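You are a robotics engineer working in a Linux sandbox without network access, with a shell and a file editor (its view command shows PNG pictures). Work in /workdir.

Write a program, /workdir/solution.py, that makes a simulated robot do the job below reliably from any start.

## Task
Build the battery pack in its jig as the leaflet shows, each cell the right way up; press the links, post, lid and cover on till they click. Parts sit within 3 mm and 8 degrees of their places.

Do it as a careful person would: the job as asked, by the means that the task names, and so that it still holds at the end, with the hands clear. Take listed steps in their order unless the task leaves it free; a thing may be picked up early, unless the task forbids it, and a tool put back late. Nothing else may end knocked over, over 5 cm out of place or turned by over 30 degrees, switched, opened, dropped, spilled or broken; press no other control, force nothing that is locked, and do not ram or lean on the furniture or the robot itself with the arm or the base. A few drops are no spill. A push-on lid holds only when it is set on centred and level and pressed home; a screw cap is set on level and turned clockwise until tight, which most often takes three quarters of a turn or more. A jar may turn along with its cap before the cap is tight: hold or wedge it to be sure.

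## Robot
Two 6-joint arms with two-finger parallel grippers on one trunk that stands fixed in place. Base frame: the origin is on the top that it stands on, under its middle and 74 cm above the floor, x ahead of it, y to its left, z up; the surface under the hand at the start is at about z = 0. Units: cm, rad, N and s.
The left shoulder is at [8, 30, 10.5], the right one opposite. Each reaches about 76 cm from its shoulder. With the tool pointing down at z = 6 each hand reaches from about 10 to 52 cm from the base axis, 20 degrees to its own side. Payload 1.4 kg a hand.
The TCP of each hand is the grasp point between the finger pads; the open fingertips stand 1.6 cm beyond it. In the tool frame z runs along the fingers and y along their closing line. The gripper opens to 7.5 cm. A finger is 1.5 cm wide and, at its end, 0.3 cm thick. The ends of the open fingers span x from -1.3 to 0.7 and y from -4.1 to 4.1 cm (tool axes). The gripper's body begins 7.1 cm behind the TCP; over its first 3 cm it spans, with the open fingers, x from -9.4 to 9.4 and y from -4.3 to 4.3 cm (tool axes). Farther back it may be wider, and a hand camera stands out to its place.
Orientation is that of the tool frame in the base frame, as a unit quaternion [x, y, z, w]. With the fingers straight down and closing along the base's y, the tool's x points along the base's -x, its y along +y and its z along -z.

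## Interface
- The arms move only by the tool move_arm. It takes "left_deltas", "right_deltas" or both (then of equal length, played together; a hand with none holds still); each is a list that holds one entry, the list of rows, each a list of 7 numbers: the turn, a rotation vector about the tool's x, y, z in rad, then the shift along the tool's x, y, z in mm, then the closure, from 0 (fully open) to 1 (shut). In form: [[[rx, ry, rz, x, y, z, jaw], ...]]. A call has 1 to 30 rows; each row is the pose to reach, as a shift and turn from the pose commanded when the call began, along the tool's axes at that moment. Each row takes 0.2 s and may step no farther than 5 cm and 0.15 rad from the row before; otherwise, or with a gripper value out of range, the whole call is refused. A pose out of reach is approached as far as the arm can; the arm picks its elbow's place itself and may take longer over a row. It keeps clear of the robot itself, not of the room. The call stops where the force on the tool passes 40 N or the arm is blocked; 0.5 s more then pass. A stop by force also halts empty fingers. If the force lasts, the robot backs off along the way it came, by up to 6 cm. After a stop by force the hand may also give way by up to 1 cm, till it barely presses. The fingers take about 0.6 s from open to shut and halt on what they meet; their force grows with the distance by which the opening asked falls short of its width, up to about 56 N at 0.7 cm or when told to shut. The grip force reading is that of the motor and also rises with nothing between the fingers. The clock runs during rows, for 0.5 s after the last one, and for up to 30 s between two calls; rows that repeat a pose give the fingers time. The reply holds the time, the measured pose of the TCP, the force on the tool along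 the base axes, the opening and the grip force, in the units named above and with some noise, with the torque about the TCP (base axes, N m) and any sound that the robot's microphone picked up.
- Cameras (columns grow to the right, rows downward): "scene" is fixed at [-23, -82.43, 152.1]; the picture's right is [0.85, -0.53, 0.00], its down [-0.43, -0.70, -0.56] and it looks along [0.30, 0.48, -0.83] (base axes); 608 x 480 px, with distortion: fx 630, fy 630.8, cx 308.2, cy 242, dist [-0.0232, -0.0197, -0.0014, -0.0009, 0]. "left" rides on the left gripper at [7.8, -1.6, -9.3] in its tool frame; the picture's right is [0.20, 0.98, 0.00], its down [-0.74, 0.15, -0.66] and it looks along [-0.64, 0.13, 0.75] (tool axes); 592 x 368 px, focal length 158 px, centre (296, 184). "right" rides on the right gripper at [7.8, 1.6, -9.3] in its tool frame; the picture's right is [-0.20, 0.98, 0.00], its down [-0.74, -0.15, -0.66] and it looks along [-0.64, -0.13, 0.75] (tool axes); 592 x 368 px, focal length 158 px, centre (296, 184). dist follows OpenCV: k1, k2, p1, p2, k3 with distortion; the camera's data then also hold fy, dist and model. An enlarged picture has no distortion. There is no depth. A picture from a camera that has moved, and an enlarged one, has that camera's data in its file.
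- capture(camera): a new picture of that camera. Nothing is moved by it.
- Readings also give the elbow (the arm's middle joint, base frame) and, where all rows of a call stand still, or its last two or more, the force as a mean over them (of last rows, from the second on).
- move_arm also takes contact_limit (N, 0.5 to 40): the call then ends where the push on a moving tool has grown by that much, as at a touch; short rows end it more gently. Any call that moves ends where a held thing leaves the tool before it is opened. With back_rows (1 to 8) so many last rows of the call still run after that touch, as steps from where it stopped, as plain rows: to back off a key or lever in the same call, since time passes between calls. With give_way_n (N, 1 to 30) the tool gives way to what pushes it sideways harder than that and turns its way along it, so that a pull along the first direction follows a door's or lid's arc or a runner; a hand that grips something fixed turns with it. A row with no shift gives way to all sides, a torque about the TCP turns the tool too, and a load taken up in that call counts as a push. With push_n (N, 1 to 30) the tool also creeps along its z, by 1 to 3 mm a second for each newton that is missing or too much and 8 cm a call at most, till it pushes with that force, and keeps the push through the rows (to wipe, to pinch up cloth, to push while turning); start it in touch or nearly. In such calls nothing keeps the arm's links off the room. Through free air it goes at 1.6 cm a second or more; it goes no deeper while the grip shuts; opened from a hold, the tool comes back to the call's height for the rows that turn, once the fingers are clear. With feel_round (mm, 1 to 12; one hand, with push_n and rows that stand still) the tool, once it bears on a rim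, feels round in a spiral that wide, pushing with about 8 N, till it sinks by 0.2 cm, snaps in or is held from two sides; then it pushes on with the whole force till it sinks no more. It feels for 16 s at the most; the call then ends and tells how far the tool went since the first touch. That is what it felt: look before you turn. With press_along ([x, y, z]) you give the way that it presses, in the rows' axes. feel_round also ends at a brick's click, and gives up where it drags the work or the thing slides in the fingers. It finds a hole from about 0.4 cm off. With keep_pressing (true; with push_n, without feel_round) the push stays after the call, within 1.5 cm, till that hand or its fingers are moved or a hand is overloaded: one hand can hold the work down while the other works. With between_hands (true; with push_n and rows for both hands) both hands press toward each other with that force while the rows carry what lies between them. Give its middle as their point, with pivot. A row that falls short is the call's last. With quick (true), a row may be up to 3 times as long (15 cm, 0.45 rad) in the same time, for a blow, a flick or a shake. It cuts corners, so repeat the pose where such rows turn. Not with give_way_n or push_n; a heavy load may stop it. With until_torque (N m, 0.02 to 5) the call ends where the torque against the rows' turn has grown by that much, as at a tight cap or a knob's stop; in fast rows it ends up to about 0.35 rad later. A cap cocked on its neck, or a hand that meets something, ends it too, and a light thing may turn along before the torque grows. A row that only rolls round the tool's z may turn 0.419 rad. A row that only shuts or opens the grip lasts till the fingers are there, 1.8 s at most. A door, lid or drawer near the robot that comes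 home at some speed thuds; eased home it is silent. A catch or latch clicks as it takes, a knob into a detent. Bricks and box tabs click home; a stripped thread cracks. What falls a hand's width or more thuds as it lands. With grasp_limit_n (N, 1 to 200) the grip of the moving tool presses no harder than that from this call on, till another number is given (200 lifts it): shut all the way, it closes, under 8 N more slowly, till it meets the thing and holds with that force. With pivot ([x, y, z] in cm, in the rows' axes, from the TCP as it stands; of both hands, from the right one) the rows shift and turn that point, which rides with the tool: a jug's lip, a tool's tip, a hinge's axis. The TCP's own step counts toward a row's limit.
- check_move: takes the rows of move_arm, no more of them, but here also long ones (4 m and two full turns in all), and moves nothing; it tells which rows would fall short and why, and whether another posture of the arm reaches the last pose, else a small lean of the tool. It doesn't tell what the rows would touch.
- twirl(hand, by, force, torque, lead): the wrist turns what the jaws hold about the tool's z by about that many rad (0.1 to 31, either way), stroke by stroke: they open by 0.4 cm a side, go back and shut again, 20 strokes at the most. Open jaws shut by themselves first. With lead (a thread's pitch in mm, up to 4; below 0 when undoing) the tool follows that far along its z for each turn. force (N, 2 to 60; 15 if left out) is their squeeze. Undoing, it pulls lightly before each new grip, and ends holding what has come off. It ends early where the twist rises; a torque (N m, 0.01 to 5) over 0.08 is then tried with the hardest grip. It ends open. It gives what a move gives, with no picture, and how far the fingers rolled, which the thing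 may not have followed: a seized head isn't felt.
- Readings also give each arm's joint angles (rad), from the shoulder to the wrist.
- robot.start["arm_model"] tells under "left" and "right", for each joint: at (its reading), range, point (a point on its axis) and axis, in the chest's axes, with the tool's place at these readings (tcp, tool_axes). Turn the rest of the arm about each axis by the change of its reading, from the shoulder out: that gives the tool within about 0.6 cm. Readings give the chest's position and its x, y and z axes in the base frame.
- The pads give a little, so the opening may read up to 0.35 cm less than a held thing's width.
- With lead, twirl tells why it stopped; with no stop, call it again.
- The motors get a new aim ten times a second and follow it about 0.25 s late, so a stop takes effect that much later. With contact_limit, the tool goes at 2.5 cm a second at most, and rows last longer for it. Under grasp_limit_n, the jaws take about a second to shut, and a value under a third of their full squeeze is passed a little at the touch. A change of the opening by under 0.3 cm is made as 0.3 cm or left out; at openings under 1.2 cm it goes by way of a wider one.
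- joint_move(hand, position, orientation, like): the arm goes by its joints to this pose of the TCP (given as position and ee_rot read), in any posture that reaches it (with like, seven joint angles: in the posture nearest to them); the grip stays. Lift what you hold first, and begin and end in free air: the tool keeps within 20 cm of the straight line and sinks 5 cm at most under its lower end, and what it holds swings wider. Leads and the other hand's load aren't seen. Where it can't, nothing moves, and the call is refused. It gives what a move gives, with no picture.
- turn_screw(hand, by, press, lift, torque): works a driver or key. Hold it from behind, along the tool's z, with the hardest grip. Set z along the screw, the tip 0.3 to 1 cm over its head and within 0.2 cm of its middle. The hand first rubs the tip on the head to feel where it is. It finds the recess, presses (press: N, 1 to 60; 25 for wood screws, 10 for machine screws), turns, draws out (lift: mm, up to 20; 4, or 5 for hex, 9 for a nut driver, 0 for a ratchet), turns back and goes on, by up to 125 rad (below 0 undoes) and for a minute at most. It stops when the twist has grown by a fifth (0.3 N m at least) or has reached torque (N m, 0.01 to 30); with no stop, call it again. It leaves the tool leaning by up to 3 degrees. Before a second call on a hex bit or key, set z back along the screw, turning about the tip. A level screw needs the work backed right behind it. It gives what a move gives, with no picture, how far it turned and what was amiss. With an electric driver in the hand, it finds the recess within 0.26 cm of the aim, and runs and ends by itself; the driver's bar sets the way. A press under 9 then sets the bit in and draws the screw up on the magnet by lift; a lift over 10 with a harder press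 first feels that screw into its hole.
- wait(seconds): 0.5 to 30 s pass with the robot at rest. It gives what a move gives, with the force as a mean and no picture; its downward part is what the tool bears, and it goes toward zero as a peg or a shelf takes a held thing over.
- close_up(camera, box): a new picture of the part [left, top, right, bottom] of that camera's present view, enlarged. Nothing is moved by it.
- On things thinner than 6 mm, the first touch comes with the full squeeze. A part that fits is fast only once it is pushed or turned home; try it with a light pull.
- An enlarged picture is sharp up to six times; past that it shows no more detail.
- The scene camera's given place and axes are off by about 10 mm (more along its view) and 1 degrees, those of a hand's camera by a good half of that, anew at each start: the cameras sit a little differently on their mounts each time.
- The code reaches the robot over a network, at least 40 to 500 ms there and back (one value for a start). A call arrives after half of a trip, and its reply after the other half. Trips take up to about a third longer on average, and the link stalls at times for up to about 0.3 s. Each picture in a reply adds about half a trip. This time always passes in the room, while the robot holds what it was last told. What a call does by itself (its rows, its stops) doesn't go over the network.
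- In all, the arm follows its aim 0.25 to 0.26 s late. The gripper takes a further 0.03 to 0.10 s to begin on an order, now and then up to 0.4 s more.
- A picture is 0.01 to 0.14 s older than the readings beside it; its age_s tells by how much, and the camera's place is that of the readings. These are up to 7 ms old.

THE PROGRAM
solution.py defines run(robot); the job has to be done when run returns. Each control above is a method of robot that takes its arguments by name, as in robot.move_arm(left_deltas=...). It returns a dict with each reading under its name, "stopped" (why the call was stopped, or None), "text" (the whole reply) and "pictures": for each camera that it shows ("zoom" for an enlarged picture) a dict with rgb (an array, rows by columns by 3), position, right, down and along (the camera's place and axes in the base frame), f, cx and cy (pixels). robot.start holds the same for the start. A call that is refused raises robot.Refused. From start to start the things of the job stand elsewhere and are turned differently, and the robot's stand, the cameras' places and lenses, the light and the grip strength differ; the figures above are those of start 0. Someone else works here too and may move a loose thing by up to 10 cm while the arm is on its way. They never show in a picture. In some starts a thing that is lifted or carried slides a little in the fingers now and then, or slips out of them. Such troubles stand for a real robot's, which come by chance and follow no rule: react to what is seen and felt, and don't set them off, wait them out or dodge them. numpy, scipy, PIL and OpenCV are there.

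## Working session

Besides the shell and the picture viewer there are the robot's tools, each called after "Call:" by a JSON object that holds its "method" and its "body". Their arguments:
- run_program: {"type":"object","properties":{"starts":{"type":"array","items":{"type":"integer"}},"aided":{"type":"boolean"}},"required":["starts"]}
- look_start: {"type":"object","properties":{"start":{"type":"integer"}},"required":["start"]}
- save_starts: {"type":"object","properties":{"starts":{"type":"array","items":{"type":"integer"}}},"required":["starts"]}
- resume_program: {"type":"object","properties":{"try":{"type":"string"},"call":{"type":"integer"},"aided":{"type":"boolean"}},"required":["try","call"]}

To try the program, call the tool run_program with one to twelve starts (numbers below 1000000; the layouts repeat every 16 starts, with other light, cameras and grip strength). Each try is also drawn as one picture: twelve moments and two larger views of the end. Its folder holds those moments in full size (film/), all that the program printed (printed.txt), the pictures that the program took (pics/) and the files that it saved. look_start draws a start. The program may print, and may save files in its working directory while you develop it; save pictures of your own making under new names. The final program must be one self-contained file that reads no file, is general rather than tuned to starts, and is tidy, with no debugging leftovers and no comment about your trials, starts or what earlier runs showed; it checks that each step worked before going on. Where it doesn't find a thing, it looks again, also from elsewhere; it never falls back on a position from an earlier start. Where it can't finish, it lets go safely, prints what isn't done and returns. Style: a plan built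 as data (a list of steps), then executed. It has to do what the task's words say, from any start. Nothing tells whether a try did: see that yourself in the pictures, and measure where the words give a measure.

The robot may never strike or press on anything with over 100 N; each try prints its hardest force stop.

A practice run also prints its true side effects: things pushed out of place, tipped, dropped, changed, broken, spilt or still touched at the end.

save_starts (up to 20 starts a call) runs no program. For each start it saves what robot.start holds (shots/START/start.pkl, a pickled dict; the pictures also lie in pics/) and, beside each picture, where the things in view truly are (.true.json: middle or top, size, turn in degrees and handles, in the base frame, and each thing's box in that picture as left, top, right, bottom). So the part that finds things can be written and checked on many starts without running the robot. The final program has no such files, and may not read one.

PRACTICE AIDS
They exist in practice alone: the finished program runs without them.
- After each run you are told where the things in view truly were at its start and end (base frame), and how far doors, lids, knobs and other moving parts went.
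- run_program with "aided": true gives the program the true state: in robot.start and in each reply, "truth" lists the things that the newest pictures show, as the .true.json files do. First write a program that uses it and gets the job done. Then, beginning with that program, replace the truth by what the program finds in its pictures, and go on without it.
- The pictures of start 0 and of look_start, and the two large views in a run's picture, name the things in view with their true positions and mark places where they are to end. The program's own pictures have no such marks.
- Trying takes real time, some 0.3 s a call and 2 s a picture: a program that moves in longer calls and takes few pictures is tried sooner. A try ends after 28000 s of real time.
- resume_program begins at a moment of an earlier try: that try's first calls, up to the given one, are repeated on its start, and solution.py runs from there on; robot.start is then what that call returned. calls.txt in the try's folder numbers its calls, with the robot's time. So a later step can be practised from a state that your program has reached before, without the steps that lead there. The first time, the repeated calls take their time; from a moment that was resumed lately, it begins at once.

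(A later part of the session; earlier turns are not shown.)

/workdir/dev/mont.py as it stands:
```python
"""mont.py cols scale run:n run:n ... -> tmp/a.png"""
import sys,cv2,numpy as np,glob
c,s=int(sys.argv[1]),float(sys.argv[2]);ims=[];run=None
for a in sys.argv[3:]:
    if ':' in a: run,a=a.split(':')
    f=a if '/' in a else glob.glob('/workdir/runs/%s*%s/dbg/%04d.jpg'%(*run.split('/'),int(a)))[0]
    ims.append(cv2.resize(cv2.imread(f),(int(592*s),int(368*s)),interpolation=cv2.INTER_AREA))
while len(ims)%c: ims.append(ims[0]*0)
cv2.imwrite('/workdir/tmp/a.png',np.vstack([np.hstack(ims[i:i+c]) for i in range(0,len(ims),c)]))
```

Call:
{"method": "run_program", "body": {"starts": [64,65,67,68,69,70,71,72,73,74,75,77], "aided": true}}

```text
start 64: the program ran to its end; ended at 2259 s after 1216 calls; force stops 0; side effects: none; picture: runs/029_start64/film.png
truly, at the start (base frame, cm): pack base middle [14.8, 12.1, 2.7], turned 91.0 degrees; green cell middle [14.8, 28.5, 2.2], turned -84.0 degrees; green cell middle [26.4, 26.6, 2.5], turned -81.0 degrees; green cell middle [19.0, 31.4, 2.2], turned 161.0 degrees; green cell middle [27.1, 22.4, 2.5], turned -81.0 degrees; green cell middle [38.9, 6.1, 2.2], turned 60.0 degrees; green cell middle [30.5, 35.7, 2.5], turned -81.0 degrees; green cell middle [31.8, 27.4, 2.5], turned -81.0 degrees; green cell middle [31.1, 31.6, 2.5], turned -81.0 degrees; green cell middle [32.4, 23.3, 2.5], turned -81.0 degrees; green cell middle [33.1, 19.1, 2.5], turned -81.0 degrees; heat sensor middle [45.2, -10.9, 2.4], turned -81.0 degrees; cell link middle [24.5, -25.7, 0.5], turned 130.0 degrees; cell link middle [13.3, -9.1, 0.5], turned -148.0 degrees; cell link middle [15.1, -1.8, 0.5], turned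 29.0 degrees; cell link middle [47.0, -29.9, 0.5], turned -103.0 degrees
truly, at the end (base frame, cm): pack base middle [28.0, 1.9, 3.1], turned -81.0 degrees; green cell middle [26.2, 26.0, 2.5], turned -24.0 degrees; green cell middle [26.7, 1.3, 2.9], turned 43.0 degrees; green cell middle [27.3, -1.3, 2.9], turned 134.0 degrees; green cell middle [29.8, -0.9, 2.9], turned -36.0 degrees; green cell middle [28.5, 7.1, 2.9], turned -42.0 degrees; green cell middle [25.9, 6.6, 2.9], turned -140.0 degrees; green cell middle [26.3, 4.0, 2.9], turned 108.0 degrees; green cell middle [28.9, 4.4, 2.9], turned 137.0 degrees; green cell middle [29.3, 1.7, 2.9], turned 110.0 degrees; cell link middle [24.5, -25.7, 0.5], turned 130.0 degrees; cell link middle [13.3, -9.1, 0.5], turned -148.0 degrees; cell link middle [15.1, -1.8, 0.5], turned 29.0 degrees; cell link middle [47.0, -29.9, 0.5], turned -103.0 degrees; terminal post middle [13.1, -19.7, 1.0], turned 63.0 degrees; pack lid middle [35.4, -29.5, 1.8], turned 99.0 degrees
plus-up cell 5: stopped in row 5 (left hand): the held thing left the tool; the commanded pose is now the measured one
minus-up cell 3: stopped in row 1 (left hand): the held thing left the tool; the commanded pose is now the measured one
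Stopped: no way was found to get the cell to its place. Not done: minus-up cell 5, link 1, link 2, link 3, link 4, terminal post, lid, contact cover.

start 65: the program ran to its end; ended at 2110 s after 994 calls; force stops 0; side effects: none; picture: runs/029_start65/film.png
truly, at the start (base frame, cm): pack base middle [38.0, 5.0, 2.7], turned -95.0 degrees; green cell middle [26.4, 26.6, 2.5], turned -81.0 degrees; green cell middle [14.3, 26.4, 2.2], turned 175.0 degrees; green cell middle [27.1, 22.4, 2.5], turned -81.0 degrees; green cell middle [27.7, 18.3, 2.5], turned -81.0 degrees; green cell middle [30.5, 35.7, 2.5], turned -81.0 degrees; green cell middle [31.8, 27.4, 2.5], turned -81.0 degrees; green cell middle [31.2, 31.6, 2.5], turned -84.0 degrees; green cell middle [32.4, 23.3, 2.5], turned -81.0 degrees; green cell middle [33.1, 19.1, 2.5], turned -81.0 degrees; heat sensor middle [45.2, -10.9, 2.4], turned -81.0 degrees; cell link middle [16.5, -5.1, 0.5], turned 133.0 degrees; cell link middle [20.1, -18.3, 0.5], turned 36.0 degrees; cell link middle [23.8, -25.2, 0.5], turned 114.0 degrees; cell link middle [45.6, 0.7, 0.5], turned -116.0 degrees; terminal post middle [7.0, -15.8, 1.0], turned 11.0 degrees
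truly, at the end (base frame, cm): pack base middle [34.0, 3.9, 3.5], turned -72.0 degrees; green cell middle [26.4, 26.6, 2.5], turned -81.0 degrees; green cell middle [14.3, 26.4, 2.2], turned 175.0 degrees; green cell middle [27.1, 22.4, 2.5], turned -81.0 degrees; green cell middle [27.7, 18.3, 2.5], turned -81.0 degrees; green cell middle [30.5, 35.7, 2.5], turned -81.0 degrees; green cell middle [31.8, 27.4, 2.5], turned -81.0 degrees; green cell middle [31.2, 31.6, 2.5], turned -84.0 degrees; green cell middle [32.4, 23.3, 2.5], turned -81.0 degrees; green cell middle [33.1, 19.1, 2.5], turned -81.0 degrees; heat sensor middle [45.2, -10.9, 2.4], turned -81.0 degrees; cell link middle [16.5, -5.1, 0.5], turned 133.0 degrees; cell link middle [23.8, -25.2, 0.5], turned 114.0 degrees; terminal post middle [7.0, -15.8, 1.0], turned 11.0 degrees; pack lid middle [38.3, -15.0, 1.8], turned 86.0 degrees; contact cover middle [42.1, -29.9, 1.1], turned -74.0 degrees
base into the jig: stopped in row 5 (left hand): the held thing left the tool; the commanded pose is now the measured one
Stopped: no way was found to get the base to its place. Not done: base into the jig, heat sensor into its hole, plus-up cell 1, plus-up cell 2, plus-up cell 3, plus-up cell 4, plus-up cell 5, minus-up cell 1, minus-up cell 2, minus-up cell 3, minus-up cell 4, minus-up cell 5, link 1, link 2, link 3, link 4, terminal post, lid, contact cover.

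start 67: the program ran to its end; ended at 3443 s after 1240 calls; force stops 0; side effects: none; picture: runs/029_start67/film.png
truly, at the start (base frame, cm): pack base middle [38.9, 12.5, 2.7], turned -7.0 degrees; green cell middle [30.3, 41.6, 2.2], turned 3.0 degrees; green cell middle [26.4, 26.6, 2.5], turned -81.0 degrees; green cell middle [14.1, 24.3, 2.2], turned 128.0 degrees; green cell middle [27.1, 22.4, 2.5], turned -81.0 degrees; green cell middle [27.7, 18.3, 2.5], turned -81.0 degrees; green cell middle [30.5, 35.7, 2.5], turned -81.0 degrees; green cell middle [31.8, 27.4, 2.5], turned -81.0 degrees; green cell middle [31.1, 31.6, 2.5], turned -81.0 degrees; green cell middle [43.4, 24.0, 2.2], turned -164.0 degrees; green cell middle [33.1, 19.1, 2.5], turned -81.0 degrees; heat sensor middle [45.2, -10.9, 2.4], turned -81.0 degrees; cell link middle [33.1, -18.4, 0.5], turned -21.0 degrees; cell link middle [15.4, -20.6, 0.5], turned -172.0 degrees; cell link middle [22.1, -11.9, 0.5], turned 173.0 degrees; cell link middle [54.2, -26.6, 0.5], turned 98.0 degrees
truly, at the end (base frame, cm): pack base middle [28.1, 1.9, 3.1], turned -81.0 degrees; green cell middle [26.8, 1.4, 2.9], turned -60.0 degrees; green cell middle [29.4, 1.7, 2.9], turned -92.0 degrees; green cell middle [27.7, -4.0, 2.9], turned 107.0 degrees; green cell middle [30.2, -3.6, 2.9], turned -107.0 degrees; green cell middle [29.0, 4.4, 2.9], turned -165.0 degrees; green cell middle [28.5, 7.0, 2.9], turned -69.0 degrees; green cell middle [26.0, 6.6, 2.9], turned -71.0 degrees; green cell middle [26.4, 4.0, 2.9], turned -131.0 degrees; green cell middle [29.8, -0.9, 2.9], turned 128.0 degrees; green cell middle [27.3, -1.4, 2.9], turned -50.0 degrees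; heat sensor middle [28.3, 0.2, 3.7], turned 163.0 degrees; cell link middle [26.6, 2.7, 5.5], turned 99.0 degrees; cell link middle [27.5, -2.7, 5.5], turned 99.0 degrees; cell link middle [29.2, 3.1, 5.5], turned 99.0 degrees; cell link middle [30.0, -2.3, 5.5], turned 99.0 degrees
link 2: the fingers missed the link
Stopped: too many tries. Not done: terminal post, lid, contact cover.

start 68: the program ran to its end; ended at 1266 s after 781 calls; force stops 0; side effects: none; picture: runs/029_start68/film.png
truly, at the start (base frame, cm): pack base middle [42.7, -3.8, 2.7], turned -99.0 degrees; green cell middle [11.1, 12.7, 2.2], turned 26.0 degrees; green cell middle [26.4, 16.6, 2.5], turned -81.0 degrees; green cell middle [10.1, 19.3, 2.2], turned 153.0 degrees; green cell middle [27.1, 12.4, 2.5], turned -81.0 degrees; green cell middle [27.7, 8.3, 2.5], turned -81.0 degrees; green cell middle [30.5, 25.7, 2.5], turned -81.0 degrees; green cell middle [31.8, 17.4, 2.5], turned -81.0 degrees; green cell middle [31.1, 21.6, 2.5], turned -81.0 degrees; green cell middle [32.4, 13.3, 2.5], turned -81.0 degrees; green cell middle [33.1, 9.1, 2.5], turned -81.0 degrees; heat sensor middle [45.2, -20.9, 2.4], turned -81.0 degrees; cell link middle [10.0, -11.7, 0.5], turned 116.0 degrees; cell link middle [32.8, -42.9, 0.5], turned -78.0 degrees; cell link middle [38.3, -28.4, 0.5], turned 70.0 degrees; cell link middle [16.2, -22.1, 0.5], turned -153.0 degrees
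truly, at the end (base frame, cm): pack base middle [28.0, -8.1, 3.1], turned -81.0 degrees; terminal post middle [27.3, -3.1, 7.3], turned -82.0 degrees; pack lid middle [28.1, -8.4, 4.6], turned -81.0 degrees; contact cover middle [27.3, -3.1, 8.8], turned 99.0 degrees; hammer case middle [21.0, 42.6, 4.1], turned -81.0 degrees; motor sleeve middle [16.6, 51.5, 4.1], turned -81.0 degrees; hammer pin middle [34.8, 45.0, 1.7], turned -81.0 degrees
base into the jig: stopped in row 5 (left hand): the held thing left the tool; the commanded pose is now the measured one
plus-up cell 3: the fingers met something on their way to the cell
plus-up cell 5: the arm fell short
plus-up cell 5: the fingers met something on their way to the cell
plus-up cell 5: the arm fell short
plus-up cell 5: the arm fell short
plus-up cell 5: the arm fell short
plus-up cell 5: the arm fell short
plus-up cell 5: the arm fell short
plus-up cell 5: the arm fell short
plus-up cell 5: the arm fell short
plus-up cell 5: the fingers met something on their way to the cell
plus-up cell 5: the arm fell short
plus-up cell 5: the arm fell short
plus-up cell 5: the arm fell short

start 69: the program ran to its end; ended at 999 s after 656 calls; force stops 0; side effects: none; picture: runs/029_start69/film.png
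truly, at the start (base frame, cm): pack base middle [17.6, 1.8, 2.7], turned -100.0 degrees; green cell middle [17.6, 25.7, 2.2], turned -93.0 degrees; green cell middle [26.4, 16.6, 2.5], turned -81.0 degrees; green cell middle [25.8, 20.7, 2.5], turned -81.0 degrees; green cell middle [27.1, 12.4, 2.5], turned -81.0 degrees; green cell middle [38.4, -3.9, 2.2], turned 126.0 degrees; green cell middle [30.5, 25.7, 2.5], turned -81.0 degrees; green cell middle [52.1, 13.8, 2.2], turned 10.0 degrees; green cell middle [31.1, 21.6, 2.5], turned -81.0 degrees; green cell middle [44.8, 11.0, 2.2], turned -146.0 degrees; green cell middle [33.1, 9.1, 2.5], turned -81.0 degrees; heat sensor middle [45.2, -20.9, 2.4], turned -81.0 degrees; cell link middle [31.1, -24.3, 0.5], turned 78.0 degrees; cell link middle [21.9, -11.3, 0.5], turned 158.0 degrees; cell link middle [14.9, -21.9, 0.5], turned 69.0 degrees; cell link middle [38.8, -14.6, 0.5], turned -32.0 degrees
truly, at the end (base frame, cm): pack base middle [28.0, -8.0, 3.1], turned -81.0 degrees; green cell middle [28.5, -2.9, 2.9], turned -127.0 degrees; green cell middle [30.2, -13.5, 2.9], turned -73.0 degrees; cell link middle [26.6, -7.3, 5.5], turned 99.0 degrees; terminal post middle [27.2, -3.1, 7.3], turned -82.0 degrees; pack lid middle [28.1, -8.4, 4.6], turned -81.0 degrees; contact cover middle [27.2, -3.1, 8.8], turned -81.0 degrees; hammer case middle [21.0, 42.6, 4.1], turned -81.0 degrees; hammer pin middle [34.8, 45.0, 1.7], turned -81.0 degrees

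start 70: the program ran to its end; ended at 937 s after 667 calls; force stops 0; side effects: none; picture: runs/029_start70/film.png
truly, at the start (base frame, cm): pack base middle [37.8, 4.7, 2.7], turned -74.0 degrees; green cell middle [14.5, 42.6, 2.2], turned 145.0 degrees; green cell middle [26.4, 26.6, 2.5], turned -81.0 degrees; green cell middle [22.3, 17.9, 2.2], turned -56.0 degrees; green cell middle [27.1, 22.4, 2.5], turned -81.0 degrees; green cell middle [27.7, 18.3, 2.5], turned -81.0 degrees; green cell middle [30.5, 35.7, 2.5], turned -81.0 degrees; green cell middle [31.8, 27.4, 2.5], turned -81.0 degrees; green cell middle [31.1, 31.6, 2.5], turned -81.0 degrees; green cell middle [32.4, 23.3, 2.5], turned -81.0 degrees; green cell middle [33.1, 19.1, 2.5], turned -81.0 degrees; heat sensor middle [45.2, -10.9, 2.4], turned -81.0 degrees; cell link middle [9.8, -15.3, 0.5], turned -139.0 degrees; cell link middle [32.7, -40.2, 0.5], turned -126.0 degrees; cell link middle [22.0, -12.5, 0.5], turned 117.0 degrees; cell link middle [18.6, -1.7, 0.5], turned 132.0 degrees
truly, at the end (base frame, cm): pack base middle [28.0, 2.0, 3.1], turned -81.0 degrees; green cell middle [29.8, -0.8, 2.9], turned 67.0 degrees; green cell middle [29.4, 1.8, 2.9], turned 104.0 degrees; green cell middle [28.6, 7.2, 2.9], turned -129.0 degrees; green cell middle [26.8, 1.4, 2.9], turned -154.0 degrees; green cell middle [27.2, -1.3, 2.9], turned 111.0 degrees; green cell middle [25.9, 6.8, 2.9], turned -135.0 degrees; green cell middle [29.0, 4.4, 2.9], turned 155.0 degrees; green cell middle [26.4, 4.1, 2.9], turned 135.0 degrees; heat sensor middle [28.3, 0.3, 3.7], turned 165.0 degrees; cell link middle [26.6, 2.7, 5.5], turned -81.0 degrees; cell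 link middle [27.4, -2.6, 5.5], turned 99.0 degrees; cell link middle [29.2, 3.1, 5.5], turned 99.0 degrees; terminal post middle [27.3, 6.9, 7.3], turned -80.0 degrees; pack lid middle [28.1, 1.6, 4.6], turned -81.0 degrees; contact cover middle [27.3, 6.9, 8.8], turned -80.0 degrees

start 71: the program ran to its end; ended at 1371 s after 786 calls; force stops 0; side effects: none; picture: runs/029_start71/film.png
truly, at the start (base frame, cm): pack base middle [41.9, 8.7, 2.7], turned -55.0 degrees; green cell middle [13.4, 30.1, 2.2], turned 162.0 degrees; green cell middle [26.4, 26.6, 2.5], turned -81.0 degrees; green cell middle [6.7, 17.6, 2.2], turned 137.0 degrees; green cell middle [27.1, 22.4, 2.5], turned -81.0 degrees; green cell middle [26.0, 10.9, 2.6], turned 150.0 degrees; green cell middle [30.5, 35.7, 2.5], turned -81.0 degrees; green cell middle [31.8, 27.4, 2.5], turned -81.0 degrees; green cell middle [31.1, 31.6, 2.5], turned -81.0 degrees; green cell middle [40.8, 22.1, 2.2], turned 37.0 degrees; green cell middle [33.1, 19.1, 2.5], turned -81.0 degrees; heat sensor middle [45.2, -10.9, 2.4], turned -81.0 degrees; cell link middle [33.3, -24.6, 0.5], turned 18.0 degrees; cell link middle [12.3, -13.8, 0.5], turned 178.0 degrees; cell link middle [10.7, -1.7, 0.5], turned -101.0 degrees; terminal post middle [21.3, -32.2, 1.0], turned 121.0 degrees
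truly, at the end (base frame, cm): pack base middle [28.0, 2.0, 3.1], turned -81.0 degrees; cell link middle [27.4, -2.6, 5.5], turned 98.0 degrees; terminal post middle [27.2, 6.9, 7.3], turned -81.0 degrees; pack lid middle [28.0, 1.6, 4.6], turned -81.0 degrees; contact cover middle [27.2, 6.9, 8.8], turned -81.0 degrees; hammer case middle [21.0, 52.6, 4.1], turned -81.0 degrees; motor sleeve middle [16.6, 61.5, 4.1], turned -81.0 degrees; drive anvil middle [33.3, 64.1, 4.3], turned 9.0 degrees; cam spring middle [24.2, 67.7, 0.9], turned -81.0 degrees; new rotor middle [37.0, -77.0, 6.3], turned -81.0 degrees
plus-up cell 4: the arm fell short
plus-up cell 4: the arm fell short
plus-up cell 4: the arm fell short
plus-up cell 5: the arm fell short
plus-up cell 5: the arm fell short
plus-up cell 5: the arm fell short
plus-up cell 5: the arm fell short
minus-up cell 5: the arm fell short

start 72: the program ran to its end; ended at 1318 s after 742 calls; force stops 0; side effects: none; picture: runs/029_start72/film.png
truly, at the start (base frame, cm): pack base middle [45.5, -27.3, 2.7], turned -54.0 degrees; green cell middle [17.1, -13.8, 2.2], turned 19.0 degrees; green cell middle [31.4, -8.4, 2.5], turned -81.0 degrees; green cell middle [30.8, -4.3, 2.5], turned -81.0 degrees; green cell middle [32.1, -12.6, 2.5], turned -81.0 degrees; green cell middle [18.3, -19.4, 2.2], turned -125.0 degrees; green cell middle [35.5, 0.7, 2.5], turned -81.0 degrees; green cell middle [36.8, -7.6, 2.5], turned -81.0 degrees; green cell middle [36.1, -3.4, 2.5], turned -81.0 degrees; green cell middle [46.0, -14.8, 2.2], turned 132.0 degrees; green cell middle [38.1, -15.9, 2.5], turned -81.0 degrees; heat sensor middle [50.2, -45.9, 2.4], turned -81.0 degrees; cell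 link middle [51.4, -41.1, 0.5], turned 148.0 degrees; cell link middle [47.6, -73.1, 0.5], turned -154.0 degrees; cell link middle [43.0, -53.8, 0.5], turned 104.0 degrees; cell link middle [33.1, -49.9, 0.5], turned -103.0 degrees
truly, at the end (base frame, cm): pack base middle [33.1, -33.1, 3.1], turned -81.0 degrees; green cell middle [31.0, -28.3, 2.9], turned 29.0 degrees; green cell middle [32.3, -36.4, 2.9], turned 1.0 degrees; green cell middle [31.8, -33.6, 2.9], turned -137.0 degrees; green cell middle [34.4, -33.3, 2.9], turned -11.0 degrees; green cell middle [34.1, -30.7, 2.9], turned -25.0 degrees; green cell middle [35.2, -38.6, 2.9], turned 152.0 degrees; green cell middle [34.9, -36.0, 2.9], turned 85.0 degrees; green cell middle [31.4, -31.0, 2.9], turned 69.0 degrees; green cell middle [32.7, -39.1, 2.9], turned -70.0 degrees; green cell middle [33.5, -28.0, 2.9], turned -77.0 degrees; heat sensor middle [33.4, -34.8, 3.7], turned 53.0 degrees; cell link middle [35.0, -37.3, 5.5], turned 99.0 degrees; cell link middle [32.5, -37.7, 5.5], turned -81.0 degrees; cell link middle [31.6, -32.4, 5.5], turned 99.0 degrees; cell link middle [34.2, -32.0, 5.5], turned -81.0 degrees
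Stopped: too many tries. Not done: terminal post, lid, contact cover.

start 73: the program ran to its end; ended at 2192 s after 1157 calls; force stops 0; side effects: none; picture: runs/029_start73/film.png
truly, at the start (base frame, cm): pack base middle [47.2, -12.4, 2.7], turned -82.0 degrees; green cell middle [38.8, 6.9, 2.2], turned -177.0 degrees; green cell middle [31.4, -8.4, 2.5], turned -81.0 degrees; green cell middle [21.1, -15.4, 2.2], turned 93.0 degrees; green cell middle [32.1, -12.6, 2.5], turned -81.0 degrees; green cell middle [43.2, -27.4, 2.2], turned -148.0 degrees; green cell middle [35.5, 0.7, 2.5], turned -81.0 degrees; green cell middle [36.8, -7.6, 2.5], turned -81.0 degrees; green cell middle [36.1, -3.4, 2.5], turned -81.0 degrees; green cell middle [37.4, -11.7, 2.5], turned -81.0 degrees; green cell middle [38.1, -15.9, 2.5], turned -81.0 degrees; heat sensor middle [50.2, -45.9, 2.4], turned -81.0 degrees; cell link middle [46.7, -34.3, 0.5], turned -29.0 degrees; cell link middle [24.8, -46.5, 0.5], turned 83.0 degrees; cell link middle [38.5, -70.9, 0.5], turned 15.0 degrees; cell link middle [43.3, -46.5, 0.5], turned -92.0 degrees
truly, at the end (base frame, cm): pack base middle [32.3, -36.6, 4.1], turned 135.0 degrees; green cell middle [38.8, 6.9, 2.2], turned -177.0 degrees; green cell middle [31.4, -8.4, 2.5], turned -81.0 degrees; green cell middle [21.1, -15.4, 2.2], turned 93.0 degrees; green cell middle [32.1, -12.6, 2.5], turned -81.0 degrees; green cell middle [43.2, -27.4, 2.2], turned -148.0 degrees; green cell middle [35.5, 0.7, 2.5], turned -81.0 degrees; green cell middle [36.8, -7.6, 2.5], turned -81.0 degrees; green cell middle [36.1, -3.4, 2.5], turned -81.0 degrees; green cell middle [37.4, -11.7, 2.5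], turned -81.0 degrees; green cell middle [38.1, -15.9, 2.5], turned -81.0 degrees; heat sensor middle [50.2, -45.9, 2.4], turned -81.0 degrees; cell link middle [46.7, -34.3, 0.5], turned -29.0 degrees; cell link middle [24.8, -46.5, 0.5], turned 83.0 degrees; cell link middle [38.5, -70.9, 0.5], turned 15.0 degrees; cell link middle [43.3, -46.5, 0.5], turned -92.0 degrees
base into the jig: the base does not go home
base into the jig: the base does not go home
base into the jig: the base does not go home
base into the jig: the base does not go home
base into the jig: stopped in row 19 (right hand): the held thing left the tool; the commanded pose is now the measured one
Stopped: no way was found to get the base to its place. Not done: base into the jig, heat sensor into its hole, plus-up cell 1, plus-up cell 2, plus-up cell 3, plus-up cell 4, plus-up cell 5, minus-up cell 1, minus-up cell 2, minus-up cell 3, minus-up cell 4, minus-up cell 5, link 1, link 2, link 3, link 4, terminal post, lid, contact cover.

start 74: the program ran to its end; ended at 2236 s after 1406 calls; force stops 0; side effects: none; picture: runs/029_start74/film.png
truly, at the start (base frame, cm): pack base middle [41.9, 9.4, 2.7], turned -91.0 degrees; green cell middle [25.1, 34.9, 2.5], turned -81.0 degrees; green cell middle [26.4, 26.6, 2.5], turned -81.0 degrees; green cell middle [25.8, 30.7, 2.5], turned -81.0 degrees; green cell middle [27.1, 22.4, 2.5], turned -81.0 degrees; green cell middle [27.7, 18.3, 2.5], turned -81.0 degrees; green cell middle [30.5, 35.7, 2.5], turned -81.0 degrees; green cell middle [42.6, 29.7, 2.2], turned 28.0 degrees; green cell middle [31.1, 31.6, 2.5], turned -81.0 degrees; green cell middle [38.7, 23.5, 2.2], turned -111.0 degrees; green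 cell middle [33.1, 19.1, 2.5], turned -81.0 degrees; heat sensor middle [45.2, -10.9, 2.4], turned -81.0 degrees; cell link middle [34.1, -13.5, 0.5], turned 123.0 degrees; cell link middle [23.4, -13.0, 0.5], turned -7.0 degrees; cell link middle [12.5, -4.1, 0.5], turned 0.0 degrees; cell link middle [21.0, -28.1, 0.5], turned -179.0 degrees
truly, at the end (base frame, cm): pack base middle [28.2, 1.1, 3.6], turned 99.0 degrees; terminal post middle [28.9, -3.6, 8.1], turned 98.0 degrees; pack lid middle [28.1, 1.6, 5.0], turned 99.0 degrees; contact cover middle [28.9, -3.5, 9.6], turned -81.0 degrees; hammer case middle [21.0, 52.6, 4.1], turned -81.0 degrees; hammer pin middle [34.8, 55.0, 1.7], turned -81.0 degrees; motor sleeve middle [16.6, 61.5, 4.1], turned -81.0 degrees; drive anvil middle [33.3, 64.1, 4.3], turned 9.0 degrees; cam spring middle [24.2, 67.7, 0.9], turned -81.0 degrees; new rotor middle [37.0, -77.0, 6.3], turned -81.0 degrees
base into the jig: the base does not go home
base into the jig: the base does not go home
base into the jig: the base does not go home
base into the jig: the base does not go home
base into the jig: the base does not go home
base into the jig: the base does not go home
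plus-up cell 3: the cell does not go home

start 75: the program ran to its end; ended at 1170 s after 678 calls; force stops 0; side effects: none; picture: runs/029_start75/film.png
truly, at the start (base frame, cm): pack base middle [41.2, 8.2, 2.7], turned -74.0 degrees; green cell middle [17.0, 31.4, 2.2], turned -108.0 degrees; green cell middle [26.4, 26.6, 2.5], turned -81.0 degrees; green cell middle [14.7, 19.7, 2.2], turned 176.0 degrees; green cell middle [27.1, 22.4, 2.5], turned -81.0 degrees; green cell middle [20.8, 1.0, 2.2], turned 15.0 degrees; green cell middle [30.5, 35.7, 2.5], turned -81.0 degrees; green cell middle [44.0, 19.8, 2.2], turned 59.0 degrees; green cell middle [31.1, 31.6, 2.5], turned -81.0 degrees; green cell middle [43.5, 25.2, 2.2], turned 127.0 degrees; green cell middle [33.1, 19.1, 2.5], turned -81.0 degrees; heat sensor middle [45.2, -10.9, 2.4], turned -81.0 degrees; cell link middle [41.1, -17.9, 0.5], turned -24.0 degrees; cell link middle [37.9, -22.9, 0.5], turned 8.0 degrees; cell link middle [22.0, -33.3, 0.5], turned -177.0 degrees; terminal post middle [10.5, -14.3, 1.0], turned 61.0 degrees
truly, at the end (base frame, cm): pack base middle [28.0, 2.0, 3.1], turned -81.0 degrees; green cell middle [25.9, 6.8, 2.9], turned 34.0 degrees; terminal post middle [10.5, -14.3, 1.0], turned 61.0 degrees; pack lid middle [50.2, -31.9, 1.8], turned 147.0 degrees; contact cover middle [32.0, -18.0, 1.1], turned 48.0 degrees; hammer case middle [21.0, 52.6, 4.1], turned -81.0 degrees; drive anvil middle [33.3, 64.1, 4.3], turned 9.0 degrees; cam spring middle [24.2, 67.7, 0.9], turned -81.0 degrees; hammer cage middle [15.1, 70.9, 2.2], turned -81.0 degrees; new rotor middle [37.0, -77.0, 6.3], turned -81.0 degrees
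Stopped: too many tries. Not done: terminal post, lid, contact cover.

start 77: the program ran to its end; ended at 3036 s after 1384 calls; force stops 0; side effects: none; picture: runs/029_start77/film.png
truly, at the start (base frame, cm): pack base middle [44.0, -22.7, 2.7], turned 2.0 degrees; green cell middle [17.7, 4.5, 2.2], turned 34.0 degrees; green cell middle [31.4, -8.4, 2.5], turned -81.0 degrees; green cell middle [30.8, -4.3, 2.5], turned -81.0 degrees; green cell middle [32.1, -12.6, 2.5], turned -81.0 degrees; green cell middle [32.7, -16.7, 2.5], turned -81.0 degrees; green cell middle [35.5, 0.7, 2.5], turned -81.0 degrees; green cell middle [44.0, -11.1, 2.2], turned 102.0 degrees; green cell middle [36.1, -3.4, 2.5], turned -81.0 degrees; green cell middle [37.4, -11.7, 2.5], turned -81.0 degrees; green cell middle [38.1, -15.9, 2.5], turned -81.0 degrees; heat sensor middle [50.2, -45.9, 2.4], turned -81.0 degrees; cell link middle [40.5, -56.8, 0.5], turned 20.0 degrees; cell link middle [32.1, -58.2, 0.5], turned 46.0 degrees; cell link middle [48.8, -61.9, 0.5], turned -57.0 degrees; cell link middle [42.3, -66.6, 0.5], turned 95.0 degrees
truly, at the end (base frame, cm): pack base middle [33.0, -33.1, 3.1], turned -81.0 degrees; green cell middle [33.9, -30.6, 2.9], turned 111.0 degrees; green cell middle [33.4, -28.0, 2.9], turned -68.0 degrees; green cell middle [32.1, -3.9, 2.5], turned -72.0 degrees; green cell middle [31.9, -11.0, 2.5], turned -164.0 degrees; green cell middle [31.8, -33.7, 2.9], turned -162.0 degrees; green cell middle [32.6, -39.0, 2.9], turned -62.0 degrees; green cell middle [34.8, -35.9, 2.9], turned -101.0 degrees; green cell middle [31.4, -31.1, 2.9], turned 65.0 degrees; green cell middle [30.9, -28.4,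 2.9], turned -87.0 degrees; green cell middle [34.4, -33.3, 2.9], turned 164.0 degrees; heat sensor middle [33.3, -34.8, 3.7], turned 62.0 degrees; cell link middle [40.5, -56.8, 0.5], turned 20.0 degrees; cell link middle [32.1, -58.2, 0.5], turned 46.0 degrees; cell link middle [48.8, -61.9, 0.5], turned -57.0 degrees; terminal post middle [17.0, -62.1, 1.0], turned -114.0 degrees
plus-up cell 3: stopped in row 5 (right hand): the held thing left the tool; the commanded pose is now the measured one
minus-up cell 2: stopped in row 6 (right hand): the held thing left the tool; the commanded pose is now the measured one
Stopped: no way was found to get the cell to its place. Not done: minus-up cell 4, minus-up cell 5, link 1, link 2, link 3, link 4, terminal post, lid, contact cover.
```

```bash
cd /workdir; for s in 64 65 68 73 77; do echo "== $s"; grep -n -B7 -A2 "^TEXT.*held thing left" runs/029_start$s/out.txt | cut -c1-260; done
```

```text
== 64
341-  P l t389.8 n4 [13.94 27.88  7.71] off [-1.15  0.54  1.  ] w F [2. 1. 0.] g3.72 
342-  P l t391.9 n5 [13.87 27.8   4.55] off [-1.82 -0.34 -0.64] w F [0. 1. 1.] g3.72 
343-  P l t392.7 n1 [14.08 27.75  4.65] off [ 0.29 -0.85  0.37] w F [ 2.  2. -0.] g3.72 
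344-  P l t393.8 n1 [14.16 27.8   4.67] off [-1.73 -0.65 -0.41] c F [ 0. -0. -0.] g2.09 
345-  P l t395.4 n5 [14.33 27.84  7.55] off [ 1.68  0.43 -1.25] w F [-0.  0. -1.] g2.09 
346-  M 138 l cell e0.89 p0.77 OK (14.02 27.62 2.91 y37.9 t0.3) step [0.29 0.24 0.01 1.08 0.41 0.16]
347-NEXT_MOVE left cell (14.02 27.61 2.92 y37.9 t0.3) w2.2 tool [27.49 -4.28  7.15] tilt 23 (27.37 -4.60 0.70 y-79.7 t0.2) drop 1.80 final True cpu 0.1/72
348:TEXT t: 397.6 / left_position: [22.58, 31.82, 12.37] / left_ee_rot: [-0.289, 0.951, -0.036, -0.101] / left_ft_force: [-0.6, 0.9, -0.3] / left_torque: [-0.02, -0.02, -0.04] / left_finger_gap: 0.0 / left_grip_force: 42.4 / left_joint angles: [-0.267, -0.068,
349-  P l t397.6 n25 [21.51 31.38 12.16] off [-59.73 356.62   8.03] w F [-1.  1. -0.] g0.00 stopped in row 5 (left hand): the held thing left the tool; the commanded pose is now the measured one
350-RECOVER 1
--
485-  P l t573.0 n4 [25.38 26.26  4.88] off [-1.38  0.61 -0.74] w F [-0. -1.  1.] g3.70 
486-  P l t574.1 n1 [25.61 26.18  4.79] off [ 3.84 -0.98  2.85] c F [-1. -0.  1.] g2.11 
487-  P l t575.7 n5 [25.52 26.23  7.87] off [-0.94  0.47  0.82] w F [-1. -2. -3.] g2.22 
488-  M 173 l cell e0.06 p-0.24 -- (25.53 26.03 7.64 y93.8 t179.6) step [-0.16  0.03  0.   -0.11  0.02  0.11]
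489-  M 174 l cell e0.11 p0.07 -- (25.49 26.47 7.26 y93.9 t162.7) step [ 0.34 17.51 -0.    4.36 -0.14  3.95]
490-  M 175 l cell e0.21 p0.39 -- (25.56 25.18 5.52 y94.0 t159.9) step [-0.15 20.26 -0.01 -8.56 -0.29 21.36]
491-NEXT_MOVE left cell (25.53 26.04 7.66 y93.8 t179.7) w2.2 tool [28.92  1.37  7.02] tilt 12 (28.96 1.19 5.01 y100.4 t179.8) drop 1.80 final True cpu 0.1/94
492:TEXT t: 577.9 / left_position: [26.56, 26.72, 8.72] / left_ee_rot: [0.696, 0.709, -0.087, 0.076] / left_ft_force: [0.1, -0.7, -1.8] / left_torque: [0.0, -0.03, -0.01] / left_finger_gap: 0.0 / left_grip_force: 43.0 / left_joint angles: [0.178, -0.232, 0.0, 
493-  P l t577.9 n15 [25.58 26.22  8.81] off [-33.44 248.46 -23.83] w F [ 0. -1. -2.] g0.00 stopped in row 1 (left hand): the held thing left the tool; the commanded pose is now the measured one
494-RECOVER 2
== 65
181-  M 126 l base e0.60 p0.80 -- (37.88 5.43 -0.11 y87.5 t0.0) step [ 0.01 -0.03  0.7  -7.35  0.38  0.54]
182-  P l t206.5 n2 [37.86  5.5   6.06] off [-0.17 -1.01  2.1 ] w F [-3.  2. -1.] g7.06 
183-  P l t208.8 n6 [37.93  5.64  2.81] off [ 0.51  0.4  -0.38] w F [-1.  1.  1.] g7.06 
184-  P l t210.4 n1 [37.92  5.67  2.66] off [ 0.96 -1.58  5.17] c F [-1.  0.  2.] g5.54 
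185-  P l t212.2 n5 [37.91  5.79  5.29] off [-0.11  1.19 -3.67] w F [ 0.  0. -3.] g5.54 
186-  M 127 l base e0.73 p0.81 OK (37.82 5.55 2.54 y-92.5 t0.9) step [ 0.1  -0.29 -0.02 -0.32  0.01  0.23]
187-NEXT_MOVE left base (37.82 5.55 2.54 y-92.5 t0.9) w5.6 tool [28.09  1.98  3.13] tilt 10 (28.12 1.78 0.36 y-78.1 t0.1) drop 0.00 final True cpu 0.0/51
188:TEXT t: 215.3 / left_position: [30.57, 3.29, 11.41] / left_ee_rot: [0.664, 0.745, -0.057, 0.036] / left_ft_force: [-0.3, 0.1, 0.2] / left_torque: [-0.01, -0.04, 0.01] / left_finger_gap: 0.0 / left_grip_force: 39.4 / left_joint angles: [0.848, 0.415, 0.0, 1
189-  P l t215.3 n8 [30.11  2.37 11.35] off [20.23  3.93 64.25] w F [-0.  0.  0.] g0.00 stopped in row 5 (left hand): the held thing left the tool; the commanded pose is now the measured one
190-RECOVER 1
== 68
94-  P l t77.3 n2 [42.97 -2.73  5.57] off [ 1.03  0.47 -2.37] w F [ 3. -3.  0.] g7.13 
95-  P l t79.2 n4 [42.9  -2.94  3.26] off [ 0.38 -1.6   4.48] w F [ 3. -2.  1.] g7.13 
96-  P l t80.1 n1 [42.89 -2.73  2.88] off [0.23 0.5  0.73] w F [ 6. -5.  0.] g7.13 
97-  P l t81.8 n1 [42.85 -2.7   2.84] off [-0.86 -0.5  -3.14] c F [-1.  0.  0.] g5.54 
98-  P l t83.6 n5 [42.87 -2.58  5.89] off [0.22 1.2  0.49] w F [-1.  0. -2.] g5.54 
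99-  M 68 l base e0.71 p0.86 OK (42.92 -2.72 2.93 y-98.2 t0.4) step [-0.25 -0.14 -0.29 -3.61 -0.05 -0.33]
100-NEXT_MOVE left base (42.92 -2.72 2.93 y-98.2 t0.4) w5.6 tool [28.12 -7.63  3.38] tilt 20 (28.13 -7.69 0.37 y-79.8 t0.2) drop 0.00 final True cpu 0.0/23
101:TEXT t: 86.6 / left_position: [39.31, -6.89, 12.49] / left_ee_rot: [0.734, 0.641, -0.159, 0.158] / left_ft_force: [0.8, -1.1, 0.7] / left_torque: [-0.01, 0.04, -0.01] / left_finger_gap: 0.0 / left_grip_force: 44.7 / left_joint angles: [0.789, 0.794, 0.0, 0
102-  P l t86.6 n12 [40.08 -4.52 11.67] off [119.61  31.07  65.07] w F [ 1. -1.  1.] g0.00 stopped in row 5 (left hand): the held thing left the tool; the commanded pose is now the measured one
103-RECOVER 1
== 73
472-  M 116 r base e0.61 p0.64 -- (15.90 -56.26 -0.01 y-149.7 t0.2) step [ 0.17 -0.15 -0.77  1.07  0.31  1.49]
473-  P r t575.7 n2 [ 15.9  -56.2    5.72] off [-0.06  0.09 -1.36] w F [0. 0. 2.] g7.12 
474-  P r t577.6 n5 [ 15.92 -56.19   2.82] off [ 0.07  0.12 -0.35] w F [-0.  0.  1.] g7.12 
475-  P r t579.2 n1 [ 15.91 -56.24   2.81] off [ 0.45 -2.39  4.58] c F [-1. -0.  2.] g5.53 
476-  P r t580.8 n5 [ 15.88 -56.12   5.79] off [-0.25  1.22 -0.21] w F [ 1.  0. -3.] g5.53 
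477-  M 117 r base e0.78 p0.75 OK (15.85 -56.12 2.87 y30.2 t0.2) step [-0.04 -0.01 -0.49 -0.4   0.09  0.16]
478-NEXT_MOVE right base (15.85 -56.12 2.87 y30.3 t0.2) w5.6 tool [ 30.73 -32.84   3.32] tilt 0 (30.72 -32.87 0.38 y98.2 t0.2) drop 0.00 final True cpu 0.0/59
479:TEXT t: 586.1 / left_position: [24.45, 41.47, 17.15] / left_ee_rot: [-0.276, 0.961, 0.001, 0.001] / left_ft_force: [-0.6, 0.0, 0.4] / left_torque: [-0.05, -0.01, -0.01] / left_finger_gap: 0.0 / left_grip_force: 39.2 / left_joint angles: [-0.555, -0.031, 0.
480-  P r t586.1 n22 [ 30.69 -33.89  11.13] off [ -0.47 -10.55  60.26] w F [-1.  0. -1.] g0.00 stopped in row 19 (right hand): the held thing left the tool; the commanded pose is now the measured one
481-RECOVER 5
== 77
366-  M 227 r cell e0.88 p0.65 OK (28.70 -2.75 0.30 y2.5 t0.2) step [-0.02  0.11 -0.01 -0.23  0.32 -0.17]
367-VIEW missing  cpu 2.1/94
368-  M 228 r cell e0.89 p0.65 OK (28.71 -2.75 0.31 y2.5 t0.2) step [-0.    0.08 -0.01  0.05 -0.01 -0.08]
369-  P r t356.6 n2 [28.79 -2.77  7.95] off [ 0.71 -0.27 -0.61] w F [ 0. -0.  0.] g3.70 
370-  P r t358.9 n5 [28.73 -2.54  5.14] off [0.18 2.1  1.3 ] w F [0. 1. 1.] g3.70 
371-  P r t359.9 n1 [28.75 -2.79  5.  ] off [ 0.38 -0.43 -0.12] w F [ 2.  2. -1.] g3.70 
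372-  P r t361.2 n1 [28.82 -2.83  5.17] off [-0.36  1.28 -0.98] c F [1. 2. 0.] g2.10 
373:TEXT t: 363.3 / left_position: [24.51, 41.5, 17.21] / left_ee_rot: [-0.271, 0.963, 0.003, 0.002] / left_ft_force: [0.5, -0.7, -0.2] / left_torque: [0.02, -0.01, -0.02] / left_finger_gap: 0.0 / left_grip_force: 45.1 / left_joint angles: [-0.553, -0.03, 0.0,
374-  P r t363.3 n5 [28.71 -2.98  8.15] off [-1.11 -1.45 -0.27] w F [ 0.  0. -2.] g0.00 stopped in row 5 (right hand): the held thing left the tool; the commanded pose is now the measured one
375-RECOVER 1
--
667-  M 307 r cell e0.99 p0.89 OK (29.94 -11.08 4.54 y173.7 t179.9) step [0.08 0.11 0.01 0.09 0.11 0.51]
668-  P r t929.3 n2 [ 29.91 -10.91   7.94] off [-0.08  1.67 -0.49] w F [ 2. -0.  2.] g3.70 
669-  P r t931.6 n5 [ 29.89 -11.14   5.01] off [-0.29 -0.69  0.19] w F [0. 0. 1.] g3.70 
670-  P r t932.9 n1 [ 29.88 -11.15   4.96] off [0.45 2.51 4.77] c F [0. 0. 2.] g2.11 
671-  P r t934.9 n5 [ 29.92 -11.22   8.02] off [ 0.34 -0.72  0.66] w F [-0.  1. -2.] g2.11 
672-  M 308 r cell e0.87 p0.88 OK (30.04 -11.22 7.62 y173.7 t179.5) step [-0.03  0.39  0.01 -1.04 -0.13  0.21]
673-NEXT_MOVE right cell (30.04 -11.22 7.63 y173.7 t179.5) w2.2 tool [ 28.88 -29.45   6.81] tilt 0 (28.88 -29.58 4.98 y98.1 t179.9) drop 1.45 final True cpu 0.1/171
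674:TEXT t: 938.5 / left_position: [24.98, 41.48, 16.87] / left_ee_rot: [-0.269, 0.963, -0.002, 0.0] / left_ft_force: [0.8, 0.7, 0.3] / left_torque: [0.0, 0.01, -0.03] / left_finger_gap: 2.8 / left_grip_force: 0.0 / left_joint angles: [-0.546, -0.01, 0.0, 1.66
675-  P r t938.5 n23 [ 30.39 -12.74  14.31] off [ 15.2  167.14  29.42] w F [-0.  0.  0.] g0.00 stopped in row 6 (right hand): the held thing left the tool; the commanded pose is now the measured one
676-RECOVER 2
```

```bash
cd /workdir && for s in 67 72 75; do echo "== $s"; awk '/ACCOMPLISH link 4/,0' runs/029_start$s/out.txt | grep -v "^  P" | cut -c1-200 | head -24; done; grep -h "^END" runs/029*/out.txt
```

```text
== 67
ACCOMPLISH link 4 ============================== cpu 12.6/117
NEXT_MOVE left post (17.97 1.79 0.99 y-125.3 t90.1) w2.6 tool [16.01 -0.99  2.24] tilt 0  drop 0.00 final False cpu 7.4/124
VIEW missing  cpu 0.8/126
  M 240 l post e0.47 p0.91 -- (17.85 1.82 0.94 y-125.7 t90.3) step [-0.46 -0.15  0.12 -0.57  1.19  0.48]
  M 241 l post e0.05 p0.59 -- (17.39 0.47 0.01 y89.8 t0.0) step [-0.01  0.01 -2.18 -0.91 -0.97  0.05]
  M 242 l post e0.14 p0.65 -- (17.51 1.35 0.00 y48.2 t0.0) step [ 0.03  0.01  3.47 -0.09  0.43  0.05]
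  M 243 l post e0.51 p0.92 -- (17.85 1.81 0.96 y-125.7 t90.1) step [-2.44 -0.1   0.03 -0.39 -0.39  0.18]
  M 244 l post e0.18 p0.65 -- (17.38 1.18 0.00 y54.7 t0.0) step [ 0.01 -0.   -1.99 -0.76  0.    0.03]
  M 245 l post e0.07 p0.53 -- (17.43 0.31 0.00 y94.5 t0.0) step [-0.    0.01 -0.15 -1.79 -0.42  0.03]
  M 246 l post e0.09 p0.89 -- (2.65 3.73 0.99 y-101.4 t90.0) step [-1.8   0.03  0.01  0.07  0.65 -1.69]
  M 247 l post e0.08 p0.91 -- (1.34 3.79 1.00 y-62.6 t90.0) step [-0.23  0.01  0.   -0.01  0.74 -1.39]
  M 248 l post e0.07 p0.89 -- (3.10 3.47 1.01 y-123.6 t90.0) step [ 1.01 -0.01 -0.01 -0.06 -0.24 -0.69]
VIEW missing post cpu 3.2/130
  M 249 r sensor stand e0.78 p0.65 OK (44.76 -9.90 -0.05 y99.5 t0.0) step [ 0.06 -0.02  0.01  0.25  0.32 -0.43]
  M 250 r post e0.11 p0.80 -- (16.41 -0.44 0.00 y94.2 t0.0) step [-0.    0.   -0.91  0.68 -0.47  0.02]
  M 251 r post e0.21 p0.61 -- (16.00 -0.59 -0.00 y120.7 t0.0) step [ 0.01  0.04 -0.77 -0.79  2.49 -0.03]
  M 252 r post e0.57 p0.77 -- (17.78 1.75 0.97 y-125.1 t90.0) step [-6.05  0.05  0.08 -0.33 -5.3   0.64]
VIEW missing post cpu 2.6/134
  M 253 l rack e0.98 p0.96 OK (28.36 28.01 0.09 y99.4 t0.4) step [-0.08 -0.14 -0.03  0.77 -0.13  0.49]
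  M 254 l post e0.34 p0.76 -- (17.80 2.06 1.01 y-121.5 t90.0) step [-9.85  0.04  0.01  0.11 -2.05  2.08]
  M 255 l post e0.18 p0.72 -- (16.20 -2.21 1.00 y77.1 t90.0) step [ 1.69 -0.01  0.    0.    0.55  0.05]
  M 256 l post e0.39 p0.91 -- (19.22 -3.08 1.00 y144.9 t90.0) step [ 1.19 -0.    0.    0.02 -0.59 -1.35]
VIEW missing post cpu 2.3/136
  M 257 r sensor stand e0.91 p0.71 OK (44.77 -10.04 -0.05 y99.4 t0.1) step [ 0.08  0.07 -0.11 -1.12  0.48 -0.5 ]
== 72
ACCOMPLISH link 4 ============================== cpu 3.7/128
NEXT_MOVE right post (38.35 -62.15 0.99 y-2.6 t90.1) w2.6 tool [ 41.41 -62.29   2.18] tilt 20  drop 0.00 final False cpu 3.8/132
  M 254 r sensor stand e0.85 p0.80 OK (48.47 -46.84 0.06 y97.3 t0.2) step [-0.17  0.03  0.01 -0.06 -0.95  0.72]
VIEW missing  cpu 0.3/132
  M 255 r post e0.61 p0.89 -- (38.39 -62.25 0.91 y-2.4 t90.2) step [ 0.22 -0.12  0.15 -0.85  0.93  0.47]
  M 256 r post e0.15 p0.68 -- (39.28 -62.19 0.00 y-178.2 t0.0) step [ 0.02 -0.   -2.36  1.38 -0.45  0.01]
  M 257 r post e0.23 p0.66 -- (39.14 -62.30 0.02 y177.6 t0.1) step [ 0.09  0.01 12.59  2.33  2.83  0.18]
  M 258 r sensor stand e0.84 p0.79 OK (48.38 -46.84 -0.01 y97.3 t0.1) step [-0.03  0.01  0.   -0.02 -0.02  0.04]
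  M 259 r post e0.73 p0.86 OK (38.38 -62.23 0.92 y-2.3 t90.1) step [-1.13 -0.06  0.13 -0.85 -0.12 -0.29]
  M 260 r post e0.26 p0.64 -- (39.14 -62.29 0.01 y177.8 t0.0) step [ 0.01 -0.    0.3  -0.08  0.24  0.1 ]
  M 261 r post e0.10 p0.65 -- (39.69 -62.24 0.00 y-158.0 t0.0) step [-0.01 -0.   -2.36 -0.32  0.64  0.01]
VIEW missing  cpu 1.6/135
NEXT_MOVE right post (38.35 -62.26 0.99 y-2.3 t90.0) w2.6 tool [ 41.41 -62.38   2.18] tilt 20  drop 0.00 final False cpu 4.2/139
  M 262 r sensor stand e0.86 p0.76 OK (48.42 -46.81 0.02 y97.4 t0.2) step [-0.08 -0.01  0.03  0.25 -0.35  0.35]
VIEW missing  cpu 0.3/140
  M 263 r post e0.63 p0.90 OK (38.38 -62.24 0.93 y-2.3 t90.1) step [ 0.01 -0.09  0.06 -0.63 -0.19  0.33]
  M 264 r post e0.12 p0.64 -- (39.56 -62.08 -0.00 y-169.1 t0.0) step [-0.   -0.01 -1.18  0.4  -1.4  -0.01]
  M 265 r post e0.09 p0.52 -- (40.85 -60.58 1.00 y-106.0 t90.0) step [-1.96  0.01 -0.01  0.05  0.47 -1.  ]
  M 266 r post e0.50 p0.91 -- (38.49 -62.10 3.88 y-2.4 t91.0) step [-0.5  -0.97 -0.45 -0.45  0.3   0.82]
  M 267 r post e0.50 p0.91 -- (38.49 -62.10 3.88 y-2.4 t91.0) step [-0.51 -0.97 -0.46 -0.45  0.29  0.82]
  M 268 r post e0.50 p0.91 -- (38.49 -62.10 3.88 y-2.4 t91.0) step [-0.49 -0.98 -0.48 -0.44  0.29  0.81]
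NEXT_MOVE right post (38.49 -62.10 3.88 y-2.4 t91.0) w2.6 tool [ 42.46 -34.76   2.23] tilt 21 (42.50 -37.80 1.00 y90.0 t90.0) drop 0.00 final False cpu 5.2/147
  M 269 r post e0.48 p0.91 -- (42.63 -37.75 4.02 y89.4 t90.0) step [-0.45  0.1  -0.38 -0.22 -0.05  0.14]
  M 270 r post e0.48 p0.91 -- (42.63 -37.75 4.02 y89.4 t90.0) step [-0.45  0.1  -0.37 -0.22 -0.05  0.14]
== 75
ACCOMPLISH link 4 ============================== cpu 4.0/95
NEXT_MOVE right post (11.57 -13.70 0.99 y-116.3 t90.0) w2.6 tool [ 10.14 -16.59   2.23] tilt 10  drop 0.00 final False cpu 6.7/102
  M 191 r sensor stand e0.97 p0.57 OK (45.13 -10.92 -0.18 y101.2 t0.1) step [ 0.22  0.01 -0.01 -0.16  1.02 -1.66]
VIEW missing  cpu 0.5/103
  M 192 r post e0.60 p0.87 -- (11.51 -13.78 1.06 y-116.5 t90.0) step [-0.22  0.05  0.04  0.73  0.14  1.  ]
  M 193 r post e0.10 p0.67 -- (10.67 -13.26 1.00 y-103.1 t90.0) step [ 0.3  -0.01  0.    0.04 -0.14  0.94]
  M 194 r post e0.07 p0.60 -- (11.54 -16.55 1.00 y123.1 t90.0) step [-1.73 -0.01 -0.01 -0.   -2.66  3.24]
  M 195 r sensor stand e0.99 p0.51 OK (45.21 -10.87 -0.03 y101.2 t0.1) step [ 0.01 -0.02  0.    0.12  0.13 -0.19]
  M 196 r post e0.01 p0.99 -- (3.88 -24.12 1.00 y-33.2 t90.0) step [-0.45 -0.   -0.   -0.01 -0.   -0.11]
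  M 197 r post e0.05 p1.00 -- (7.35 -26.78 1.00 y137.5 t90.0) step [-2.06  0.02 -0.01  0.02  0.79  2.67]
  M 198 r post e0.04 p1.00 -- (7.99 -28.51 1.00 y124.0 t90.0) step [ 1.32 -0.01  0.    0.04  1.51 -2.  ]
  M 199 r post e0.35 p0.85 -- (10.41 -16.11 0.00 y129.5 t0.1) step [-0.01  0.08  4.95 -0.82  2.92  0.04]
  M 200 r post e0.72 p0.87 OK (11.54 -13.78 0.99 y-116.7 t90.0) step [ 4.39 -0.    0.02 -0.12  2.47 -0.76]
  M 201 r post e0.43 p0.88 -- (10.21 -15.76 0.00 y154.0 t0.0) step [ 0.    0.   -7.29 -0.22  1.17  0.  ]
VIEW missing  cpu 2.7/107
NEXT_MOVE right post (11.55 -13.79 1.00 y-116.7 t90.0) w2.6 tool [ 10.1  -16.67   2.23] tilt 10  drop 0.00 final False cpu 5.5/112
  M 202 r sensor stand e0.95 p0.56 OK (45.22 -10.94 -0.04 y101.2 t0.1) step [ 0.03  0.02 -0.05 -0.53  0.24 -0.28]
VIEW missing  cpu 0.7/113
  M 203 r post e0.60 p0.88 -- (11.57 -13.77 1.07 y-116.6 t89.9) step [ 0.13  0.06  0.03  0.76 -0.15 -0.18]
  M 204 r post e0.12 p0.67 -- (10.78 -13.25 1.00 y-104.0 t90.0) step [-3.4  -0.01 -0.01  0.02 -0.39  0.1 ]
  M 205 r post e0.03 p0.65 -- (11.22 -16.85 1.00 y113.4 t90.0) step [ 3.67 -0.01 -0.   -0.02 -0.16  1.25]
  M 206 r sensor stand e0.95 p0.54 OK (45.23 -10.89 -0.01 y101.2 t0.1) step [-0.01 -0.   -0.01 -0.07  0.04  0.  ]
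  M 207 r post e0.05 p1.00 -- (8.06 -28.75 1.00 y122.7 t90.0) step [ 1.45 -0.   -0.    0.02  1.09 -0.63]
  M 208 r post e0.03 p0.97 -- (6.21 -27.50 1.00 y115.1 t90.0) step [ 1.35  0.01 -0.   -0.01 -1.13  3.21]
END real 2424 cpu 385
END real 2488 cpu 548
END real 3831 cpu 832
END real 1355 cpu 127
END real 1175 cpu 109
END real 1287 cpu 167
END real 1580 cpu 224
END real 1899 cpu 402
END real 2551 cpu 428
END real 2572 cpu 316
END real 1780 cpu 394
END real 3297 cpu 579
```

```bash
cd /workdir && python3 dev/mont.py 3 0.9 029/67:240 243 252 029/72:255 259 266 029/75:192 200 203
```

```text
(no output)
```

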